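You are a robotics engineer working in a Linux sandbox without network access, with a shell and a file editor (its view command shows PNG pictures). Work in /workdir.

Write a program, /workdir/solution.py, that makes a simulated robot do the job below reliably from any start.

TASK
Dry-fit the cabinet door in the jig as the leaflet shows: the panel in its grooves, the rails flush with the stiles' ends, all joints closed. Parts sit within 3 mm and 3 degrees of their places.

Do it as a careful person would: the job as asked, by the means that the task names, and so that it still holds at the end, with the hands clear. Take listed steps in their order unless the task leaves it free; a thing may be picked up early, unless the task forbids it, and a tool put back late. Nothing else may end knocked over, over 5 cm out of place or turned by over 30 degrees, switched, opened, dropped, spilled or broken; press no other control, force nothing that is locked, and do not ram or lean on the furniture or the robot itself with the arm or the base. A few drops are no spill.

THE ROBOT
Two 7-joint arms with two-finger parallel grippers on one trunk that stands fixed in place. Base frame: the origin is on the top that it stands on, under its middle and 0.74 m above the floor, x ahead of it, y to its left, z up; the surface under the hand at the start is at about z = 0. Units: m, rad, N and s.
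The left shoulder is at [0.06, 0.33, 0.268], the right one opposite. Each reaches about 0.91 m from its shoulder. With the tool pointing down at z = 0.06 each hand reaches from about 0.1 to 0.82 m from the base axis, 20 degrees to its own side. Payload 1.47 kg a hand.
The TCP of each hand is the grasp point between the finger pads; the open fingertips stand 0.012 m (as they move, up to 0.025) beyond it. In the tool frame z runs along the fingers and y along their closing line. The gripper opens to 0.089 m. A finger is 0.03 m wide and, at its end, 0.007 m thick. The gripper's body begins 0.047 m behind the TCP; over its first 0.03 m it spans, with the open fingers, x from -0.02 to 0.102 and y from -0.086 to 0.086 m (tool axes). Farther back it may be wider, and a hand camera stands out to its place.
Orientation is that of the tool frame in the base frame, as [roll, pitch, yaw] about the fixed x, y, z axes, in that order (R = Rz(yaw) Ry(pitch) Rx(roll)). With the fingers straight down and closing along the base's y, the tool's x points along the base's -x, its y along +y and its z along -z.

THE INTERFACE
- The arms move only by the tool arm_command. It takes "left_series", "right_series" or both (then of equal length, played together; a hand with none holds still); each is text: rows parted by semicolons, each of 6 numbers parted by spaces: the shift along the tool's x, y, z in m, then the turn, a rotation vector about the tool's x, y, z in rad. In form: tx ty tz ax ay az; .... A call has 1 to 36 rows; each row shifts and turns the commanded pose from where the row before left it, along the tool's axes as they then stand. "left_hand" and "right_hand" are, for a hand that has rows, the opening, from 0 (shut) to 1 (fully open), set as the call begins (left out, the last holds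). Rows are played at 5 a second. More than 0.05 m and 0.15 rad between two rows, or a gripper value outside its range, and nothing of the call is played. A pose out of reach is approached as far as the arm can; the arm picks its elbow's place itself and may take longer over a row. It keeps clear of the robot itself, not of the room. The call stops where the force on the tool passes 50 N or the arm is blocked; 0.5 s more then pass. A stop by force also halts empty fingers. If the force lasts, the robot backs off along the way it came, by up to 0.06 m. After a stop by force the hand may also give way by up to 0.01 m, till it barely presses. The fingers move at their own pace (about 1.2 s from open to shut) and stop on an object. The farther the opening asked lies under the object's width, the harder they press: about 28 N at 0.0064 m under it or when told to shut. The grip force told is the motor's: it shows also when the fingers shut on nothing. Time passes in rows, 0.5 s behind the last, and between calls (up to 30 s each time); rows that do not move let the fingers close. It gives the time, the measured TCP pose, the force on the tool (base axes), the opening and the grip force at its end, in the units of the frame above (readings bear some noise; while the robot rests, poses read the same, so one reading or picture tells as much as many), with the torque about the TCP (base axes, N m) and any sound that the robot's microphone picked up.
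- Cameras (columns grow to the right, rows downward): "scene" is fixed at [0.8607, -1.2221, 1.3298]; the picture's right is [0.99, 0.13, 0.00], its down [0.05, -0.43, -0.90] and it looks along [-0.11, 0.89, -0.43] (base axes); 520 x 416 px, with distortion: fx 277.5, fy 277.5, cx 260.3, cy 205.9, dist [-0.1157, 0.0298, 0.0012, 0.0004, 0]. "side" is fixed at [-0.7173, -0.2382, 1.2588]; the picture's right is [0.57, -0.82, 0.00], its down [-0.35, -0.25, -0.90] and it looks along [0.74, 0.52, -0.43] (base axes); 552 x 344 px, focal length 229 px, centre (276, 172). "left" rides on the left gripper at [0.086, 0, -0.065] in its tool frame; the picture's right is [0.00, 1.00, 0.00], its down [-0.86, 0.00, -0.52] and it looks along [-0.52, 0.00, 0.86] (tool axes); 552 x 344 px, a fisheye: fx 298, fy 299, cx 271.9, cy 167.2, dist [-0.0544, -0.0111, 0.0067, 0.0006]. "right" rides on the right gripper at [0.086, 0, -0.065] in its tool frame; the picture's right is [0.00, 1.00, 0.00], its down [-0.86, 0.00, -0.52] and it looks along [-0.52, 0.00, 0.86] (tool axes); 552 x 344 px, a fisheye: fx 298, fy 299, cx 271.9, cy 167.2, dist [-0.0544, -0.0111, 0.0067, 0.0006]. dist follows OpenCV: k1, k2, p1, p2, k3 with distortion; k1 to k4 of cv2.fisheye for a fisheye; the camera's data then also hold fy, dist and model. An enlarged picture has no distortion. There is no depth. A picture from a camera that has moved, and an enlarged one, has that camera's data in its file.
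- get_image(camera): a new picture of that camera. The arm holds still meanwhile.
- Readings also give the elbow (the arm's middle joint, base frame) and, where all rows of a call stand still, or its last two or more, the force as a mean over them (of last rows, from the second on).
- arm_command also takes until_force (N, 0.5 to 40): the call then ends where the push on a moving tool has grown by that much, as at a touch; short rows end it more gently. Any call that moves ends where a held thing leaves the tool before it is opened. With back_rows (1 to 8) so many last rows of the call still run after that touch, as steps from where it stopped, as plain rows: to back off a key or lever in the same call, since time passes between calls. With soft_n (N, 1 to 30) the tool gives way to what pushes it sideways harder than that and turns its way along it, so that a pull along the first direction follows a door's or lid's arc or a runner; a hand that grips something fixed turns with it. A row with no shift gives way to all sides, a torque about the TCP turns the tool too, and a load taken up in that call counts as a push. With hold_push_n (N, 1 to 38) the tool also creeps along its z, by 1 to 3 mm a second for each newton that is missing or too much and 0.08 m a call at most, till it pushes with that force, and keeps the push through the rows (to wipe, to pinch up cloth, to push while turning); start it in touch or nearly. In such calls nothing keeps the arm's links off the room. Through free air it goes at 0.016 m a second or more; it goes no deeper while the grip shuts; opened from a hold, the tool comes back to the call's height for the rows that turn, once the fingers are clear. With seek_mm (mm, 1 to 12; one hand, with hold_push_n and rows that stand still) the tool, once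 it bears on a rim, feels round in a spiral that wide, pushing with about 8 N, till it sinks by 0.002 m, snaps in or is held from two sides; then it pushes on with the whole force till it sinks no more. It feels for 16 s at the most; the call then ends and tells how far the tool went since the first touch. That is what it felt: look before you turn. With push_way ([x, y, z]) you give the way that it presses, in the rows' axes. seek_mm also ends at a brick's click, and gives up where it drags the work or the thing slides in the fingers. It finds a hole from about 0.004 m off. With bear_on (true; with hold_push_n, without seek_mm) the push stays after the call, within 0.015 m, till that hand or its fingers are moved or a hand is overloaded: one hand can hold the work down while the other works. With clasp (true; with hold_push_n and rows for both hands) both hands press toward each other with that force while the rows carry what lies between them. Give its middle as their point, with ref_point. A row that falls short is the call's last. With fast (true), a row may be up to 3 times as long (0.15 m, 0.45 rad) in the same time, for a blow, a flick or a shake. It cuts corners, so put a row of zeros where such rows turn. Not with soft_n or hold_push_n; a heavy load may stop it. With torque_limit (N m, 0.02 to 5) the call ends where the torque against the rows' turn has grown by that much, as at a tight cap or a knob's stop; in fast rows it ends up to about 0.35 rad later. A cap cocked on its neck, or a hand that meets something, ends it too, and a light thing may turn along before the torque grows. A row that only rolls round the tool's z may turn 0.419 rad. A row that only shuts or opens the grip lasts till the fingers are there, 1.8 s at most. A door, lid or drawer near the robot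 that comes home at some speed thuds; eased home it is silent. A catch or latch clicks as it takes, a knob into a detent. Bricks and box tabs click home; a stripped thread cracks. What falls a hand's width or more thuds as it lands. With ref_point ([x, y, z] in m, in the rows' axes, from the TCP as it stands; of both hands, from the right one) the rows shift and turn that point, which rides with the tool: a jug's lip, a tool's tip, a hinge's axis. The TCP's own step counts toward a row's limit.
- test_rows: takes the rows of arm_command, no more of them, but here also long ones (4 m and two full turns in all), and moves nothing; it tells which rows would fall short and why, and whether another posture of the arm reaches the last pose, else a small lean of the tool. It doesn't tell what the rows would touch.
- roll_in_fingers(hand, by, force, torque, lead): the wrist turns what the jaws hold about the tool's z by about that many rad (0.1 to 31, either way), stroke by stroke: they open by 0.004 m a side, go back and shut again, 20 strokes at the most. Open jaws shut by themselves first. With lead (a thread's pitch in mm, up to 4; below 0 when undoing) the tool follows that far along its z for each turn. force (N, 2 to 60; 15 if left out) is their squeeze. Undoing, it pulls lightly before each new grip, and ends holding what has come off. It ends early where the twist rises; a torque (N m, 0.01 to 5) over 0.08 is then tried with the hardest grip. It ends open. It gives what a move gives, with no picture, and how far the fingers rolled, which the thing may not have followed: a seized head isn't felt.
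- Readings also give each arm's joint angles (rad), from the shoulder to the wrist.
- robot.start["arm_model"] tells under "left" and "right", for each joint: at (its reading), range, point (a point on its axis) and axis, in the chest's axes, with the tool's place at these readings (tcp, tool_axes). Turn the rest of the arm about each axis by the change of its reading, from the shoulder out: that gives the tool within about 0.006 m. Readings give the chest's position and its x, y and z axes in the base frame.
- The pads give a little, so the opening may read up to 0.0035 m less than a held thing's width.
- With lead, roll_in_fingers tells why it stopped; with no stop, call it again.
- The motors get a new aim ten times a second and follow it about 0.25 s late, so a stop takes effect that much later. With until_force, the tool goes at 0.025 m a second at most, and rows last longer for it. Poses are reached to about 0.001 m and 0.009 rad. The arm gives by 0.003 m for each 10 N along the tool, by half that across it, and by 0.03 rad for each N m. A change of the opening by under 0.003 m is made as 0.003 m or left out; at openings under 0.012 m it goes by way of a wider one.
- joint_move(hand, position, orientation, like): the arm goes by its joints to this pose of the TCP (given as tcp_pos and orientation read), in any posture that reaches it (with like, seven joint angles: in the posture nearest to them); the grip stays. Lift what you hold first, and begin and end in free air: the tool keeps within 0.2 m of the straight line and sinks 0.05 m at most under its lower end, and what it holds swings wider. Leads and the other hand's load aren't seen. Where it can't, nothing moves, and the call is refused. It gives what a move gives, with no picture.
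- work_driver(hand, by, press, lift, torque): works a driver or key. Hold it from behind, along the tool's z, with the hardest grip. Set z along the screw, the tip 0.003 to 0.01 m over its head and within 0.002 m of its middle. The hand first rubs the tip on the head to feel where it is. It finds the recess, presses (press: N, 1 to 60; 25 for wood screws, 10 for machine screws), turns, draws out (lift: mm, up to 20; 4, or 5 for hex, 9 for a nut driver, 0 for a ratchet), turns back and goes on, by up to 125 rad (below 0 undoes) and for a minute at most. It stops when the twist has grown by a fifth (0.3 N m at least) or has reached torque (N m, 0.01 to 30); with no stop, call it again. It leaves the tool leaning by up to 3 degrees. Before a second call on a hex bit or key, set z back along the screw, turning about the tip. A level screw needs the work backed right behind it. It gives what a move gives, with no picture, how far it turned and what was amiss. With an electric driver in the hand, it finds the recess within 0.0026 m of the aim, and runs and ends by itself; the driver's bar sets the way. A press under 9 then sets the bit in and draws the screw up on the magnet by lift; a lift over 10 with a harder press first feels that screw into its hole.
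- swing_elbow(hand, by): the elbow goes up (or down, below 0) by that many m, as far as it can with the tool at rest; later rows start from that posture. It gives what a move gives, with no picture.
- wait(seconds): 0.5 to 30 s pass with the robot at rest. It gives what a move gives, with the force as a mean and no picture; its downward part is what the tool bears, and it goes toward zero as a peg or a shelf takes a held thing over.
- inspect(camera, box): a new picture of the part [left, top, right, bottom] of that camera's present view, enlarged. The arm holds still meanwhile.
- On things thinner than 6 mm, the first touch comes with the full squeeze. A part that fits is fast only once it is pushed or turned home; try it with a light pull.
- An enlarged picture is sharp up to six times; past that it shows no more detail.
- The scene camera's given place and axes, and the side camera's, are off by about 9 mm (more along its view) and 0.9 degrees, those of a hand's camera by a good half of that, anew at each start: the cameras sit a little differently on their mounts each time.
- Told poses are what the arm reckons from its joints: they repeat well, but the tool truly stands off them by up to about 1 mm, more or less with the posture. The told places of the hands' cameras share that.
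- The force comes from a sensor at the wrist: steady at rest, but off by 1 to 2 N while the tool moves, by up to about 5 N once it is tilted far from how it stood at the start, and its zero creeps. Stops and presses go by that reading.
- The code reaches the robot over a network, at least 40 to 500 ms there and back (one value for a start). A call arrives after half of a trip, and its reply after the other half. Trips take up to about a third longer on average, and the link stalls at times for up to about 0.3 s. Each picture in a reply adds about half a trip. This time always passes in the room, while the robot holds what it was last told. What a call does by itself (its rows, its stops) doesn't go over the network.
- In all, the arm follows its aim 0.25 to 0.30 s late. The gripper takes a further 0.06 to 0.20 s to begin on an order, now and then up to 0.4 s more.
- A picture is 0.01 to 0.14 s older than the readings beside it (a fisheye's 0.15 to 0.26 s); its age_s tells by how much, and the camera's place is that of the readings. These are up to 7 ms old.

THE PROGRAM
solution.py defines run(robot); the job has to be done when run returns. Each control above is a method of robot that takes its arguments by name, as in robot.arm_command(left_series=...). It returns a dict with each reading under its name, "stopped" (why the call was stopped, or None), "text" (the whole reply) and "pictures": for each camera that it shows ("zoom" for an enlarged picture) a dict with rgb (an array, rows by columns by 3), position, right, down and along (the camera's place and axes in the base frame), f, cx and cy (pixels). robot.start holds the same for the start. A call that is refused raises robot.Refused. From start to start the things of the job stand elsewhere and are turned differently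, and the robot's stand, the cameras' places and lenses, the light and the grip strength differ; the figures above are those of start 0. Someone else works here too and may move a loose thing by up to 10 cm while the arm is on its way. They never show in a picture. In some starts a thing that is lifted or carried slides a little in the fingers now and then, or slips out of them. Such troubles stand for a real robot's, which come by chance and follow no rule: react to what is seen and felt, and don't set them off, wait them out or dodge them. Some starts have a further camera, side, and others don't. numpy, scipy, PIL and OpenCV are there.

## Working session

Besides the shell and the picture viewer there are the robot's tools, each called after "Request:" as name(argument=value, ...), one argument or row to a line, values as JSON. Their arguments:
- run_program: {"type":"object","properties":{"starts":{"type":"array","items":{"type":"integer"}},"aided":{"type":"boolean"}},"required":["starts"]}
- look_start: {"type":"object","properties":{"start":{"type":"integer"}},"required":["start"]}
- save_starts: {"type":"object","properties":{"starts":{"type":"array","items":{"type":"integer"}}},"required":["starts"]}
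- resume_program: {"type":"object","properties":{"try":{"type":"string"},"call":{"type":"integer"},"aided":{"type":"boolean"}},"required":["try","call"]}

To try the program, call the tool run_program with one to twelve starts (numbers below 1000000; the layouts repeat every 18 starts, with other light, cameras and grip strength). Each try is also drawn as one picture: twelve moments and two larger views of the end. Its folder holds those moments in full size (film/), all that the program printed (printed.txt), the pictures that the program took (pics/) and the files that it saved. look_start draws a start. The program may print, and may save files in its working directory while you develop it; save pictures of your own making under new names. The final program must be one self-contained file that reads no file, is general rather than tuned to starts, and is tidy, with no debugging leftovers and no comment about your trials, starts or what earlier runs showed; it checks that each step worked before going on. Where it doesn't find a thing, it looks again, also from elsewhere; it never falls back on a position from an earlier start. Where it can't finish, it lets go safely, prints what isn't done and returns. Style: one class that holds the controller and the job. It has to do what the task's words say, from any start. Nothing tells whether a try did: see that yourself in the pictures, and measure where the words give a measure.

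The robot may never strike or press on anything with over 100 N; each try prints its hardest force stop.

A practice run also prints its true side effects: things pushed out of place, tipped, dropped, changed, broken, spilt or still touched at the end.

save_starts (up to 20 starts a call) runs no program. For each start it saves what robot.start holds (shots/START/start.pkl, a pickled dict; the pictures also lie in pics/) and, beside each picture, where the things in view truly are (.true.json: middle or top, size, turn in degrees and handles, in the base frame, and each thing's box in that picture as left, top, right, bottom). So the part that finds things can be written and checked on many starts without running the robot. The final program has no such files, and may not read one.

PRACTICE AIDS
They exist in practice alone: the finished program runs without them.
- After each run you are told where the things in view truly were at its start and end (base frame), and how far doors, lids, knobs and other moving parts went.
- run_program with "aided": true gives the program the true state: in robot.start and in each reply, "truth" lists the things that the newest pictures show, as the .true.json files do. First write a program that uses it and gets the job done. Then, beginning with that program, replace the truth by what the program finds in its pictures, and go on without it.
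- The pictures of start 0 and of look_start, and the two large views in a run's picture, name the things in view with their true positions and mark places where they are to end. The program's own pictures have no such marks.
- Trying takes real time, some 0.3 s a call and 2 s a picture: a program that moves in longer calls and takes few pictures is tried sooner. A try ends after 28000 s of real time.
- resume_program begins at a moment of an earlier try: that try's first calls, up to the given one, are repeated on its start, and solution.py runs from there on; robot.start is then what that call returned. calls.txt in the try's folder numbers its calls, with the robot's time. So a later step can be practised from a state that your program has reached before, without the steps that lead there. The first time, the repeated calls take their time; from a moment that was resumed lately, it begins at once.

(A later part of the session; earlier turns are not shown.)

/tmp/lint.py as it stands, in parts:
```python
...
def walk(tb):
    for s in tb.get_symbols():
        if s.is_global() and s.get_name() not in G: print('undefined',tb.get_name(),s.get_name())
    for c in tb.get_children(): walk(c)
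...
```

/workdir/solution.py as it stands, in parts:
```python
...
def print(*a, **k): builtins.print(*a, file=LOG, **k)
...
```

Request:
run_program(
  starts=[220,221,222,223,224,225,226,227,228,229,230,231],
)

```text
start 220: the program ran to its end; ended at 1633 s after 741 calls; force stops 0; side effects: none; picture: runs/043_start220/film.png
truly, at the start (base frame, m): door jig middle [0.503, 0.039, 0.055], turned -91.0 degrees; grooved stile middle [0.452, -0.172, 0.029], turned 6.0 degrees; tenoned rail middle [0.367, 0.371, 0.047], turned -97.0 degrees; tenoned rail middle [0.463, 0.261, 0.014], turned 101.0 degrees; thin door panel middle [0.444, 0.387, 0.056], turned 92.0 degrees; grooved stile middle [0.516, -0.335, 0.038], turned -179.0 degrees; leaflet middle [0.206, 0.033, 0.133], turned 92.0 degrees
truly, at the end (base frame, m): door jig middle [0.503, 0.039, 0.055], turned -91.0 degrees; grooved stile middle [0.503, 0.04, 0.049], turned 89.0 degrees; tenoned rail middle [0.505, 0.13, 0.115], turned -91.0 degrees; tenoned rail middle [0.502, -0.054, 0.115], turned 89.0 degrees; thin door panel middle [0.503, 0.037, 0.114], turned -91.0 degrees; grooved stile middle [0.503, 0.04, 0.182], turned -91.0 degrees; rail board middle [0.485, 0.389, 0.012], turned 93.0 degrees; stile board middle [0.516, -0.3, 0.011], turned 91.0 degrees
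truly, parts that move: work light head turns from 0 (shut) to 60 (open) degrees: 0 at the start, 0 to 0 on the way, 0 at the end
!! let go panel 0.07 [0.4472 0.3649 0.2343]
522 Setback: the panel slipped out of the left hand.
The door is dry-fitted.

start 221: the program ran to its end; ended at 2355 s after 1060 calls; force stops 0; side effects: none; picture: runs/043_start221/film.png
truly, at the start (base frame, m): door jig middle [0.45, 0.02, 0.055], turned 25.0 degrees; grooved stile middle [0.435, -0.205, 0.01], turned 14.0 degrees; tenoned rail middle [0.611, 0.449, 0.047], turned 74.0 degrees; tenoned rail middle [0.586, 0.337, 0.047], turned 83.0 degrees; thin door panel middle [0.421, 0.341, 0.056], turned 114.0 degrees; grooved stile middle [0.511, -0.339, 0.038], turned -161.0 degrees; leaflet middle [0.174, 0.041, 0.133], turned 89.0 degrees
truly, at the end (base frame, m): door jig middle [0.45, 0.02, 0.055], turned 25.0 degrees; grooved stile middle [0.45, 0.02, 0.049], turned 25.0 degrees; tenoned rail middle [0.534, 0.059, 0.115], turned -155.0 degrees; tenoned rail middle [0.367, -0.019, 0.115], turned 25.0 degrees; thin door panel middle [0.45, 0.02, 0.114], turned 25.0 degrees; grooved stile middle [0.451, 0.02, 0.182], turned -155.0 degrees; rail board middle [0.462, 0.359, 0.012], turned 114.0 degrees; stile board middle [0.5, -0.306, 0.011], turned 109.0 degrees
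!! let go rail 0.17 [0.5842 0.3983 0.2378]
388 Setback: the rail slipped out of the left hand.
The door is dry-fitted.

start 222: the program ran to its end; ended at 3271 s after 1669 calls; force stops 0; side effects: none; picture: runs/043_start222/film.png
truly, at the start (base frame, m): door jig middle [0.446, 0.035, 0.055], turned 143.0 degrees; grooved stile middle [0.511, -0.151, 0.029], turned 175.0 degrees; tenoned rail middle [0.359, 0.338, 0.047], turned 43.0 degrees; tenoned rail middle [0.613, 0.275, 0.047], turned 58.0 degrees; thin door panel middle [0.42, 0.349, 0.056], turned 82.0 degrees; grooved stile middle [0.505, -0.344, 0.038], turned -171.0 degrees; leaflet middle [0.165, 0.003, 0.133], turned 87.0 degrees; rail board middle [0.465, 0.343, 0.012], turned 82.0 degrees; stile board middle [0.499, -0.31, 0.011], turned 99.0 degrees
truly, at the end (base frame, m): door jig middle [0.446, 0.035, 0.055], turned 142.0 degrees; grooved stile middle [0.447, 0.035, 0.049], turned 142.0 degrees; tenoned rail middle [0.519, -0.021, 0.115], turned 142.0 degrees; tenoned rail middle [0.373, 0.092, 0.115], turned -38.0 degrees; thin door panel middle [0.446, 0.036, 0.114], turned 142.0 degrees; grooved stile middle [0.447, 0.035, 0.182], turned -38.0 degrees; stile board middle [0.499, -0.308, 0.011], turned 99.0 degrees; rail board middle [0.474, 0.345, 0.012], turned 82.0 degrees
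!! let go panel 0.45 [0.4554 0.232  0.2537]
590 Setback: the panel slipped out of the left hand.
   drag left board [ 0.466  0.344 -0.   ] to [0.466 0.524] 0.0 2 [ 0.1  0.4 -0.9] 0.0
   drag left panel [0.415 0.543 0.025] to [0.39 0.34] 0.0 2 [-0.1  0.  -1. ] 0.0 12
   drag left panel [0.464 0.402 0.02 ] to [0.47 0.32] -0.0 2 [ 0.   0.1 -1. ] 0.0 4
   drag left panel [0.452 0.357 0.007] to [0.49 0.32] -0.0 2 [-0.1 -0.1 -1. ] 0.0 5
   drag left panel [0.483 0.329 0.003] to [0.538 0.123] -0.01 16 [-0.3  0.3 -0.9] 0.0
   stand up left [0.5485 0.1045 0.003 ] 0.042 [0.6084 0.7936 0.    ] [-0.6079 -0.793 
<160><161><162><163>   drag left board [ 0.466  0.522 -0.   ] to [0.466 0.344] -0.0 2
<164><165><166><167>The door is dry-fitted.

start 223: the program ran to its end; ended at 2125 s after 985 calls; force stops 0; side effects: none; picture: runs/043_start223/film.png
truly, at the start (base frame, m): door jig middle [0.477, -0.062, 0.055], turned 173.0 degrees; grooved stile middle [0.485, -0.388, 0.029], turned 167.0 degrees; tenoned rail middle [0.604, 0.239, 0.047], turned -56.0 degrees; tenoned rail middle [0.491, 0.42, 0.042], turned -86.0 degrees; thin door panel middle [0.456, 0.387, 0.056], turned 94.0 degrees; grooved stile middle [0.547, -0.285, 0.038], turned -177.0 degrees; stile board middle [0.545, -0.25, 0.011], turned 93.0 degrees; leaflet middle [0.169, 0.016, 0.133], turned 88.0 degrees; rail board middle [0.505, 0.39, 0.012], turned 94.0 degrees
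truly, at the end (base frame, m): door jig middle [0.477, -0.062, 0.055], turned 173.0 degrees; grooved stile middle [0.477, -0.062, 0.049], turned 173.0 degrees; tenoned rail middle [0.386, -0.051, 0.115], turned -7.0 degrees; tenoned rail middle [0.568, -0.074, 0.115], turned 173.0 degrees; thin door panel middle [0.477, -0.062, 0.114], turned -7.0 degrees; grooved stile middle [0.477, -0.063, 0.182], turned -7.0 degrees; rail board middle [0.502, 0.39, 0.012], turned 94.0 degrees; stile board middle [0.545, -0.249, 0.011], turned 93.0 degrees
478 Setback: the rail slipped out of the right hand.
682 Setback: the panel slipped out of the left hand.
!! let go stile 0.16 [ 0.5413 -0.2544  0.2165]
872 Setback: the stile slipped out of the right hand.
The door is dry-fitted.

start 224: the program ran to its end; ended at 2492 s after 1042 calls; force stops 0; side effects: none; picture: runs/043_start224/film.png
truly, at the start (base frame, m): door jig middle [0.499, 0.01, 0.055], turned 126.0 degrees; grooved stile middle [0.542, -0.356, 0.029], turned 179.0 degrees; tenoned rail middle [0.628, 0.252, 0.047], turned 96.0 degrees; tenoned rail middle [0.406, 0.293, 0.047], turned 24.0 degrees; thin door panel middle [0.431, 0.387, 0.056], turned 112.0 degrees; grooved stile middle [0.47, -0.284, 0.038], turned -177.0 degrees; rail board middle [0.473, 0.404, 0.012], turned 112.0 degrees; leaflet middle [0.208, 0.033, 0.133], turned 89.0 degrees; stile board middle [0.468, -0.249, 0.011], turned 93.0 degrees
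truly, at the end (base frame, m): door jig middle [0.499, 0.01, 0.055], turned 126.0 degrees; grooved stile middle [0.5, 0.01, 0.049], turned -54.0 degrees; tenoned rail middle [0.445, 0.083, 0.115], turned -54.0 degrees; tenoned rail middle [0.553, -0.064, 0.115], turned 126.0 degrees; thin door panel middle [0.499, 0.01, 0.114], turned 126.0 degrees; grooved stile middle [0.499, 0.01, 0.182], turned 126.0 degrees; rail board middle [0.473, 0.404, 0.012], turned 112.0 degrees; stile board middle [0.468, -0.249, 0.011], turned 93.0 degrees
!! let go panel 0.31 [0.4641 0.2759 0.2572]
480 Setback: the panel slipped out of the left hand.
   drag right panel [0.39  0.176 0.003] to [0.444 0.23 ] -0.26 7 [-0.1  0.1 -1. ] 0.0
   drag right panel [0.442 0.227 0.003] to [0.482 0.241] -0.13 9 [ 0.   0.1 -1. ] 0.0
   drag left panel [0.484 0.241 0.003] to [0.619 0.12 ] -1.18 11 [-0.4  0.2 -0.9] 0.0
   drag left panel [0.629 0.125 0.003] to [0.6   0.085] -0.4 6 [ 0.1  0.  -1. ] 0.08 
   stand up left [0.5936 0.0798 0.003 ] 0.024 [0.8056 0.5925 0.    ] [-0.8049 -0.5921
The door is dry-fitted.

start 225: the program ran to its end; ended at 2121 s after 895 calls; force stops 0; side effects: none; picture: runs/043_start225/film.png
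truly, at the start (base frame, m): door jig middle [0.478, 0.121, 0.055], turned 172.0 degrees; grooved stile middle [0.551, -0.152, 0.035], turned 46.0 degrees; tenoned rail middle [0.531, 0.495, 0.047], turned -42.0 degrees; tenoned rail middle [0.357, 0.276, 0.015], turned 1.0 degrees; thin door panel middle [0.418, 0.355, 0.056], turned 90.0 degrees; grooved stile middle [0.524, -0.296, 0.038], turned 175.0 degrees; leaflet middle [0.197, 0.014, 0.133], turned 92.0 degrees; stile board middle [0.527, -0.261, 0.011], turned 85.0 degrees
truly, at the end (base frame, m): door jig middle [0.478, 0.121, 0.055], turned 172.0 degrees; grooved stile middle [0.477, 0.121, 0.049], turned -8.0 degrees; tenoned rail middle [0.387, 0.135, 0.115], turned -8.0 degrees; tenoned rail middle [0.57, 0.108, 0.115], turned 172.0 degrees; thin door panel middle [0.479, 0.121, 0.114], turned -8.0 degrees; grooved stile middle [0.478, 0.121, 0.182], turned 172.0 degrees; rail board middle [0.463, 0.355, 0.012], turned 90.0 degrees; stile board middle [0.527, -0.262, 0.011], turned 85.0 degrees
truly, parts that move: work light head turns from 0 (shut) to 60 (open) degrees: 0 at the start, 0 to 0 on the way, 0 at the end
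479 Setback: the rail slipped out of the right hand.
758 Setback: the stile slipped out of the right hand.
!! let go stile 0.62 [ 0.512  -0.0671  0.2356]
814 Setback: the stile slipped out of the right hand.
The door is dry-fitted.

start 226: the program ran to its end; ended at 2535 s after 1150 calls; force stops 0; side effects: none; picture: runs/043_start226/film.png
truly, at the start (base frame, m): door jig middle [0.551, 0.03, 0.055], turned -64.0 degrees; grooved stile middle [0.482, -0.263, 0.038], turned -160.0 degrees; tenoned rail middle [0.363, 0.28, 0.047], turned -108.0 degrees; tenoned rail middle [0.495, 0.459, 0.047], turned -151.0 degrees; thin door panel middle [0.442, 0.351, 0.056], turned 86.0 degrees; grooved stile middle [0.506, -0.329, 0.038], turned -160.0 degrees; leaflet middle [0.206, -0.017, 0.133], turned 86.0 degrees; stile board middle [0.494, -0.296, 0.011], turned 110.0 degrees
truly, at the end (base frame, m): door jig middle [0.551, 0.03, 0.055], turned -64.0 degrees; grooved stile middle [0.551, 0.03, 0.049], turned -64.0 degrees; tenoned rail middle [0.591, -0.053, 0.115], turned 116.0 degrees; tenoned rail middle [0.512, 0.113, 0.115], turned -65.0 degrees; thin door panel middle [0.552, 0.028, 0.114], turned 115.0 degrees; grooved stile middle [0.551, 0.031, 0.182], turned -65.0 degrees; stile board middle [0.494, -0.296, 0.011], turned 110.0 degrees; rail board middle [0.49, 0.35, 0.012], turned 87.0 degrees
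!! let go panel 0.45 [0.5176 0.2726 0.2641]
408 Setback: the panel slipped out of the left hand.
   drag left board [ 0.485  0.35  -0.   ] to [0.485 0.53 ] 0.0 2 [ 0. -0. -1.] 0.048 
   drag right panel [0.401 0.169 0.006] to [0.41 0.22] -0.0 2 [-0.  -0.1 -1. ] 0.0 2
   drag right panel [0.405 0.215 0.003] to [0.472 0.282] 0.26 5 [ 0.3  0.3 -0.9] 0.06
   drag left panel [0.465 0.281 0.003] to [0.637 0.138] 1.07 12 [-0.4 -0.1 -0.9] 0.08
   stand up left [0.6296 0.1349 0.003 ] 0.028 [0.9007 0.4345 0.    ] [0.9    0.4341 0
<150><151><152><153>   drag left board [ 0.486  0.529 -0.   ] to [0.485 0.35 ] -0.0 2
<154><155><156><157>The door is dry-fitted.

start 227: the program ran to its end; ended at 3031 s after 1455 calls; force stops 0; side effects: none; picture: runs/043_start227/film.png
truly, at the start (base frame, m): 
truly, at the end (base frame, m): door jig middle [0.548, 0.066, 0.055], turned -64.0 degrees; grooved stile middle [0.548, 0.067, 0.049], turned -63.0 degrees; tenoned rail middle [0.589, -0.016, 0.115], turned 116.0 degrees; tenoned rail middle [0.507, 0.148, 0.115], turned -64.0 degrees; thin door panel middle [0.548, 0.066, 0.114], turned 117.0 degrees; grooved stile middle [0.548, 0.066, 0.182], turned -63.0 degrees; rail board middle [0.497, 0.367, 0.012], turned 86.0 degrees; stile board middle [0.517, -0.296, 0.011], turned 94.0 degrees
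!! let go panel 0.62 [0.5341 0.205  0.2829]
645 Setback: the panel slipped out of the left hand.
   drag left panel [0.329 0.417 0.003] to [0.343 0.255] -0.26 10 [-0.4 -0.2 -0.9] 0.0
   drag right panel [0.337 0.291 0.003] to [0.418 0.044] 0.16 15 [-0.1  0.4 -0.9] 0.0
   drag right panel [0.287 0.369 0.003] to [0.418 0.044] 0.16 25 [-0.1  0.4 -0.9] 0.0
   stand up right [0.4249 0.0479 0.003 ] 0.006 [-0.8921 -0.4518  0.    ] [ 0.8914  0.
The door is dry-fitted.

start 228: the program ran to its end; ended at 1376 s after 591 calls; force stops 0; side effects: none; picture: runs/043_start228/film.png
truly, at the start (base frame, m): door jig middle [0.526, -0.018, 0.055], turned 176.0 degrees; grooved stile middle [0.524, -0.247, 0.038], turned -180.0 degrees; tenoned rail middle [0.567, 0.222, 0.047], turned 179.0 degrees; tenoned rail middle [0.599, 0.528, 0.01], turned -45.0 degrees; thin door panel middle [0.424, 0.409, 0.056], turned 85.0 degrees; grooved stile middle [0.524, -0.317, 0.038], turned -180.0 degrees; leaflet middle [0.196, -0.036, 0.133], turned 81.0 degrees; stile board middle [0.524, -0.282, 0.011], turned 90.0 degrees; rail board middle [0.469, 0.405, 0.012], turned 85.0 degrees
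truly, at the end (base frame, m): door jig middle [0.526, -0.018, 0.055], turned 176.0 degrees; grooved stile middle [0.526, -0.018, 0.049], turned 176.0 degrees; tenoned rail middle [0.435, -0.012, 0.115], turned -4.0 degrees; tenoned rail middle [0.618, -0.024, 0.115], turned 176.0 degrees; thin door panel middle [0.526, -0.018, 0.114], turned -4.0 degrees; grooved stile middle [0.526, -0.018, 0.182], turned 176.0 degrees; rail board middle [0.469, 0.405, 0.012], turned 85.0 degrees; stile board middle [0.526, -0.286, 0.011], turned 88.0 degrees
!! let go stile 0.12 [ 0.5184 -0.2815  0.2135]
451 Setback: the stile slipped out of the right hand.
The door is dry-fitted.

start 229: the program ran to its end; ended at 2648 s after 1147 calls; force stops 0; side effects: none; picture: runs/043_start229/film.png
truly, at the start (base frame, m): 
truly, at the end (base frame, m): door jig middle [0.515, -0.064, 0.055], turned -2.0 degrees; grooved stile middle [0.515, -0.064, 0.049], turned 177.0 degrees; tenoned rail middle [0.423, -0.06, 0.115], turned -2.0 degrees; tenoned rail middle [0.607, -0.068, 0.115], turned 178.0 degrees; thin door panel middle [0.515, -0.064, 0.114], turned 177.0 degrees; grooved stile middle [0.516, -0.064, 0.182], turned 177.0 degrees; stile board middle [0.478, -0.29, 0.011], turned 96.0 degrees; rail board middle [0.491, 0.377, 0.012], turned 87.0 degrees
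!! let go panel 0.34 [0.4727 0.2445 0.2452]
525 Setback: the panel slipped out of the left hand.
   drag left board [ 0.484  0.38  -0.   ] to [0.484 0.56 ] 0.0 2 [ 0. -0. -1.] 0.048 
   drag right panel [0.31  0.309 0.003] to [0.351 0.309] -0.0 4 [-0.4  0.2 -0.9] 0.06
   drag right panel [0.35  0.313 0.003] to [0.48  0.063] 0.52 12 [-0.1  0.4 -0.9] 0.0
   drag right panel [0.491 0.082 0.003] to [0.5   0.062] 0.31 6 [ 0.1  0.  -1. ] 0.08
   stand up right [0.4996 0.0541 0.003 ] 0.019 [0.0485 0.9988 0.    ] [-0.0484 -0.998
<150><151><152><153>   drag left board [ 0.486  0.559 -0.   ] to [0.484 0.38 ] 0.0 2 
<154><155><156><157>The door is dry-fitted.

start 230: the program ran to its end; ended at 2900 s after 1322 calls; force stops 0; side effects: none; picture: runs/043_start230/film.png
truly, at the start (base frame, m): door jig middle [0.455, 0.03, 0.055], turned 117.0 degrees; grooved stile middle [0.518, -0.375, 0.033], turned 19.0 degrees; tenoned rail middle [0.373, 0.409, 0.047], turned -56.0 degrees; tenoned rail middle [0.475, 0.237, 0.015], turned 140.0 degrees; thin door panel middle [0.445, 0.36, 0.056], turned 90.0 degrees; grooved stile middle [0.524, -0.279, 0.038], turned 173.0 degrees; rail board middle [0.49, 0.36, 0.012], turned 90.0 degrees; leaflet middle [0.186, -0.047, 0.133], turned 86.0 degrees; stile board middle [0.528, -0.244, 0.011], turned 83.0 degrees
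truly, at the end (base frame, m): door jig middle [0.455, 0.03, 0.055], turned 117.0 degrees; grooved stile middle [0.455, 0.03, 0.049], turned 117.0 degrees; tenoned rail middle [0.414, 0.111, 0.115], turned -63.0 degrees; tenoned rail middle [0.497, -0.052, 0.115], turned 117.0 degrees; thin door panel middle [0.455, 0.029, 0.114], turned 117.0 degrees; grooved stile middle [0.455, 0.03, 0.182], turned -63.0 degrees; stile board middle [0.528, -0.244, 0.011], turned 83.0 degrees; rail board middle [0.498, 0.361, 0.012], turned 90.0 degrees
!! let go panel 0.21 [0.4579 0.3376 0.2479]
631 Setback: the panel slipped out of the left hand.
   drag left board [ 0.491  0.361 -0.   ] to [0.491 0.541] -0.0 2 [ 0. -0. -1.] 0.048
   drag left panel [0.347 0.381 0.003] to [0.548 0.122] 0.76 13 [-0.1 -0.4 -0.9] 0.06
   stand up left [0.5318 0.1361 0.003 ] 0.004 [0.8925 0.4511 0.    ] [0.8918 0.4507 0
<136><137><138><139>   drag left board [ 0.494  0.541 -0.   ] to [0.491 0.361] 0.01 2
<140><141><142><143>The door is dry-fitted.

start 231: the program ran to its end; ended at 2158 s after 974 calls; force stops 0; side effects: none; picture: runs/043_start231/film.png
truly, at the start (base frame, m): 
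truly, at the end (base frame, m): door jig middle [0.525, 0.055, 0.055], turned -123.0 degrees; grooved stile middle [0.526, 0.055, 0.049], turned -123.0 degrees; tenoned rail middle [0.575, 0.132, 0.115], turned -122.0 degrees; tenoned rail middle [0.476, -0.022, 0.115], turned 58.0 degrees; thin door panel middle [0.525, 0.056, 0.114], turned 58.0 degrees; grooved stile middle [0.525, 0.055, 0.182], turned -122.0 degrees; stile board middle [0.486, -0.339, 0.011], turned 88.0 degrees; rail board middle [0.464, 0.378, 0.012], turned 76.0 degrees
!! let go panel 0.8 [0.4909 0.1832 0.2689]
575 Setback: the panel slipped out of the left hand.
   stand up right [0.4689 0.1847 0.003 ] 0.023 [-0.8441  0.5361  0.    ] [-0.8435  0.
795 Setback: the panel slipped out of the right hand.
The door is dry-fitted.
```

```bash
cd /workdir; diff -r src backup/src_043 && echo same; cat dev/final; grep -a -h "leant\|!! [0-9]" runs/043_*/log.txt | cut -c1-150 | head -20; grep -a -h "hauled" runs/043_*/log.txt | cut -c1-140; for r in runs/043_*; do echo $r $(grep -a -c "leant" $r/calls.txt) $(grep -a -o "cpu [0-9]*" $r/log.txt); done
```

```text
same
#!/bin/sh
cd /workdir && { cat src/*.py | grep -v '#D$'; printf '\n\ndef run(robot):\n    DoorFitter(robot).run()\n'; } > solution.py && python3 -m py_compile solution.py
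!! 478 arm_command stopped in row 6 (right hand): the held thing left the tool; the commanded pose is now the measured one [0.354, 0.578, -0.942, 1.30
!! 479 arm_command stopped in row 19 (right hand): the held thing left the tool; the commanded pose is now the measured one [-0.017, 0.447, -0.36, 1.3
!! 969 arm_command stopped in row 1 (right hand): the held thing left the tool; the commanded pose is now the measured one [0.22, 0.497, -0.709, 1.307
!! 1196 arm_command stopped in row 1 (right hand): the held thing left the tool; the commanded pose is now the measured one [0.309, 0.539, -0.85, 1.31
   hauled None 0.0312 [-0.3, -1.1, -0.1] [1.3 -0.8 -0.7|-0 -3 -3]
   hauled None 0.0312 [-0.5, -0.9, 0.0] [1.4 2.7 0.4|-2 3 -7]
   hauled None 0.0313 [0.2, -0.3, -0.2] [-0.0 2.4 -0.0|-3 -5 1]
   hauled None 0.0313 [0.2, 0.0, -0.1] [-0.2 0.1 0.7|4 -2 -3]
   hauled None 0.0313 [-0.7, -0.1, 0.3] [0.2 0.8 -0.4|-2 2 3]
   hauled None 0.0313 [-0.4, 0.0, 0.3] [-1.5 1.2 -0.2|2 3 -0]
   hauled None 0.0313 [0.1, 0.0, -2.5] [-0.6 -1.7 -1.2|4 -6 6]
   hauled None 0.0313 [0.3, 0.1, -0.4] [-0.2 -1.0 -0.4|6 7 4]
runs/043_start220 0 cpu 154
runs/043_start221 0 cpu 240
runs/043_start222 0 cpu 307
runs/043_start223 0 cpu 216
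runs/043_start224 0 cpu 247
runs/043_start225 0 cpu 217
runs/043_start226 0 cpu 228
runs/043_start227 0 cpu 313
runs/043_start228 0 cpu 136
runs/043_start229 0 cpu 213
runs/043_start230 0 cpu 231
runs/043_start231 0 cpu 192
```

```bash
cd /workdir && sed -n '/!! let go/,$p' runs/043_start227/log.txt | cut -c1-150 | head -50
```

```text
!! let go panel 0.62 [0.5341 0.205  0.2829]
645 Setback: the panel slipped out of the left hand.
<81><82>   check bottom stile 0.73 [1.2 0.0 -0.0|-0 0 0]
   check first rail 0.77 [0.2 0.0 -0.0|-0 -1 -0]
   check second rail 0.84 [-0.5 -0.0 0.1|0 1 0]
<83><84><85><86>   find panel [0.47, 0.42, 0.42]
<87><88><89><90>   find panel [0.47, 0.43]
<91><92><93><94>   find panel [0.7, 0.69, 0.68]
<95><96><97>   examine panel 0.79 [0.5 3.6 1.3|2 4 -20]
774 panel None None
   drag left panel [0.329 0.417 0.003] to [0.343 0.255] -0.26 10 [-0.4 -0.2 -0.9] 0.08 18
<98>   sight left 0.7 [0.8 0.1 -0.6|-0 0 -0]
   touch left [-0.1 -0.4 -0.7|-0 4 -0] [ 0.1  0.4 -0.1]
   dragged None [0.6, 0.2, 11.6] [0.39, 0.11, 0.06] [-2.8 -0.6 -0.4|-11 -8 -9]
<99><100><101><102>   find panel [0.78, 0.78, 0.75]
<103><104><105>   examine panel 0.8 [-0.1 -2.5 0.1|10 -1 -4]
951 panel None None
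   drag right panel [0.337 0.291 0.003] to [0.418 0.044] 0.16 15 [-0.1  0.4 -0.9] 0.069 4
<106>   sight right 0.68 [-0.2 -0.0 -0.7|-0 0 0]
   touch right [-2.6 -0.1 5.6|2 -0 -1] [-0.6 -0.3  0.4]
   dragged None [-0.6, 0.3, 8.0] [-0.07, 0.1, -0.07] [-2.1 0.6 6.1|-5 -0 1]
!! 969 arm_command stopped in row 1 (right hand): the held thing left the tool; the commanded pose is now the measured one [0.22, 0.497, -0.709, 1.307
<107><108><109><110>   find panel [0.44, 0.4, 0.36]
<111><112><113><114>   find panel [0.54, 0.54, 0.49]
<115><116><117><118>   find panel [0.54, 0.44, 0.42]
<119><120><121><122>   find panel [0.8, 0.78, 0.78]
<123><124><125>   examine panel 0.79 [-0.6 4.0 0.2|-14 4 24]
1178 panel None None
   drag right panel [0.287 0.369 0.003] to [0.418 0.044] 0.16 25 [-0.1  0.4 -0.9] 0.069 15
<126>   sight right 0.63 [0.8 0.0 -1.0|-0 -0 0]
   touch right [-0.1 1.1 0.3|0 0 1] [-0.5  0.3  0.6]
   dragged None [-0.4, -0.1, 8.1] [-0.17, 0.08, 0.05] [-1.4 3.0 0.4|-5 -0 1]
!! 1196 arm_command stopped in row 1 (right hand): the held thing left the tool; the commanded pose is now the measured one [0.309, 0.539, -0.85, 1.31
<127><128><129><130>   find panel [0.83, 0.83, 0.82]
<131><132><133>   examine panel 0.75 [-1.0 -0.6 -0.7|-17 1 1]
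1235 panel None None
   stand up right [0.4249 0.0479 0.003 ] 0.006 [-0.8921 -0.4518  0.    ] [ 0.8914  0.4515 -0.04  ] 0
<134>   sight right 0.68 [-0.0 0.3 -0.2|-0 -0 0]
   touch right [0.1 -0.5 0.2|1 -5 1] [ 0.1 -0.2  0. ]
   shoves [ 1.      0.0162 -0.0007 -0.0006]
   home [0.6 -0.7 -0.1|-0 -5 1]
<135>   arc 0.2 [0.1 0.2 0.2] [-0.1  0.  94. ] 
<136>   arc 2.6 [-0.6  0.8  2.6] [ 0.   0.  93.9] 
<137>   arc 3.1 [ 0.2 -0.2  3.1] [ 0.3  1.5 93.7] 
<138>   arc 4.5 [-0.4 -0.2  4.5] [ 0.3  8.3 93.4] 
<139>   arc 4.6 [-0.3  0.7  4.6] [ 0.4 19.8 91.9] 
<140>   arc 6.3 [0.5 1.4 6.2] [ 0.2 30.4 89.2] 
<141>   arc 0.6 [ 0.5 -0.1  0.7] [ 0.4 41.5 82.6] 
<142>   arc 0.0 [ 0.1 -0.4  0.3] [ 0.  50.9 76.3] 
<143>   arc 0.2 [ 0.2 -0.1  0.3] [ 0.1 59.2 68.6] 
```

```bash
cd /workdir && dev/final && wc solution.py && awk 'length>125{print FILENAME": "FNR": "length}' solution.py | head -40; grep -n "#D\|robot\.n\|show(\|mm(" solution.py; grep -n "print(" solution.py; grep -n "#" solution.py | cut -c1-170; python3 - <<'E'
import ast,re
s=open('/workdir/solution.py').read(); t=ast.parse(s)
for n in ast.walk(t):
    if isinstance(n,ast.FunctionDef):
        c=len(re.findall(r'\b'+n.name+r'\b',s))
        if c<2 and n.name!='__init__': print('unused',n.name)
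        names=[x for x in ast.walk(n) if isinstance(x,ast.Name)]
        st={x.id for x in names if isinstance(x.ctx,ast.Store)}; ld={x.id for x in names if isinstance(x.ctx,ast.Load)}
        if st-ld-{'_'}: print('unused var',n.name,st-ld-{'_'})
        ar={a.arg for a in n.args.args}-ld-{'self'}
        if ar: print('unused arg',n.name,ar)
E
```

```text
  2018  13745 117734 solution.py
solution.py: 79: 128
solution.py: 158: 130
solution.py: 159: 127
solution.py: 968: 130
solution.py: 987: 127
solution.py: 1111: 130
solution.py: 1135: 128
solution.py: 1148: 127
solution.py: 1158: 131
solution.py: 1325: 133
solution.py: 1407: 129
solution.py: 1411: 132
solution.py: 1476: 127
solution.py: 1505: 129
solution.py: 1559: 128
solution.py: 1763: 129
1939:                print(f'Setback: {trouble}.')
1989:                print(f'Setback: {trouble}.')
2008:            print(f'Giving up: {trouble}.')
2012:            print(f'Not tidied up: {trouble}.')
2014:        print(f'Not fitted: {", ".join(missing)}.' if missing else 'The door is dry-fitted.')
50:    SPAN = 0.094  # the panel, from one long edge to the other
51:    # How far a fit may shift and turn a thing, a camera on its mount, or the camera for one view.
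73:        # The parts' places in the leaflet's order, and the heights over them at which a part is lined up.
81:    # ------------------------------------------------------------------ shapes
210:    # ------------------------------------------------------------------ arms
212:    # Joint ranges that keep well off the stops and keep the hand off its own forearm.
215:    # Each link is the hull of a few balls (x, y, z, radius): right arm, all joints at zero.
222:    # Fingers and camera as balls in the tool frame.
418:    # ------------------------------------------------------------------ planning
517:    # ------------------------------------------------------------------ moving
617:    # ------------------------------------------------------------------ looking
666:    # ------------------------------------------------------------------ measuring
866:    # ------------------------------------------------------------------ finding the parts
1054:    # ------------------------------------------------------------------ choosing grasps
1178:    # ------------------------------------------------------------------ handling parts
1344:    # ------------------------------------------------------------------ parts that no hand can grasp
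1646:                # The panel's end has slid up from the fingertips and now leans on the fingers' sides.
1656:    # ------------------------------------------------------------------ building the door
1792:    # ------------------------------------------------------------------ getting ready
1881:    # Postures that sketch the left arm's way: round the stud, between the rod's tip and the mast, up, and forward.
1929:    # ------------------------------------------------------------------ the job
```

```bash
cd /workdir && awk 'length>124 && !/#D$/ {print FILENAME":"FNR": "$0}' src/*.py
```

```text
src/00_head.py:79:         self.seats = [Record(name=name, kind=kind, in_jig=pose, stages=stages, part=None) for name, kind, pose, stages in seats]
src/10_shape.py:61:         cleats = [self.block(70 * a, 110 * a, y * b, (y + 9) * b, 9, 21) for a in signs for b in signs for y in (14.5, 46.5)]
src/10_shape.py:78:         return (self.kind('stile', stile, (240, 19, 57), [same, about_z], by_a_lip, [(x, 0, 28.5) for x in range(-110, 111, 10)]),
src/10_shape.py:79:                 self.kind('rail', rail, (57, 19, 76), [same, about_x], by_a_tenon, [(-28.5, 0, z) for z in range(-33, 34, 3)]),
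src/10_shape.py:90:         kind = Record(name=name, shape=shape, size=np.array(size) / 1000, alike=np.array(alike), confused=np.array(confused))
src/45_find.py:104:             found = Record(pose=part.pose, evidence=self.evidence(part, views, others), support=self.support(part, views, others))
src/45_find.py:123:             for solid, points in ((thing.shape, moved(into, shape.points)), (shape, moved(inverse(into), thing.shape.points))):
src/50_grasp.py:59:                                         cost=least + 6 * leans @ leans + 0.5 * sum(efforts) + length(postures[0] - postures[-1])))
src/50_grasp.py:83:         places = np.array([[0.49, self.jig.pose[1, 3] + y, z] for y in (0, 0.12, -0.12, 0.22, -0.22) for z in (0.2, 0.25, 0.3)])
src/50_grasp.py:96:                 if retreat is None or retreat[-1, 3] < self.LOW[3] or self.gaps(giver.hand, retreat, other=rest).min() < 0.012:
src/50_grasp.py:106:         """How to bring a part to its seat: the hold that lifts it, the hold that sets it in and, if they differ, their meeting."""
src/60_handle.py:100:             ways = [straight] + [way for way in aslant if self.room_between(now.shape, self.line(way), self.things()) > 0.01]
src/60_handle.py:153:             yield from self.open_places(part, frame(part.pose[:3, 3], [0, 0, yaw]) @ frame(turn=upright @ part.pose[:3, :3]))[:120:4]
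src/60_handle.py:237:         up, side, size = np.eye(3)[axis] * np.sign(part.pose[2, axis]), np.eye(3)[axis - 1], part.kind.size[[axis - 1, axis - 2]]
src/60_handle.py:241:                 if self.room_between(self.hand_shape(opening), tool, [part]) > -0.001 and self.strokes(part, [tool], opening, cost):
src/60_handle.py:308:         tolls = np.pad(self.tolls(part, poses).reshape(len(xs), len(ys), 24), ((0, 3), (0, 3), (0, 0)), constant_values=np.inf)
src/60_handle.py:337:         for lean, x, y, bearing in itertools.product((0, 0.4, -0.4), (0, 0.04, -0.04, 0.07, -0.07), (0.045, -0.045), (0, np.pi)):
src/60_handle.py:392:         holds = [hold for hold in self.holds(part, [part.pose], things, False, by_ends=True) if abs(hold.grasp.touch[0]) > 0.05]
src/60_handle.py:453:             tool = frame(turn=[np.pi / 2 - 0.04, 0, 0]) @ frame([0, 0.015, -self.fingertip(0.056)], [0, 0, side * np.pi / 2])
src/60_handle.py:607:             self.adjust([seen], views, [(seen, self.IN_GRIP / 3 * (np.eye(6)[0] if covered else 1))], (6, 5, 4, 3, 2, 2), others)
src/70_job.py:120:         return home @ min(self.places(-np.arange(0, 0.14, 0.01), -np.arange(0, 0.04, 0.01), (0, 0.04, 0.08, 0.12)), key=cost)
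```

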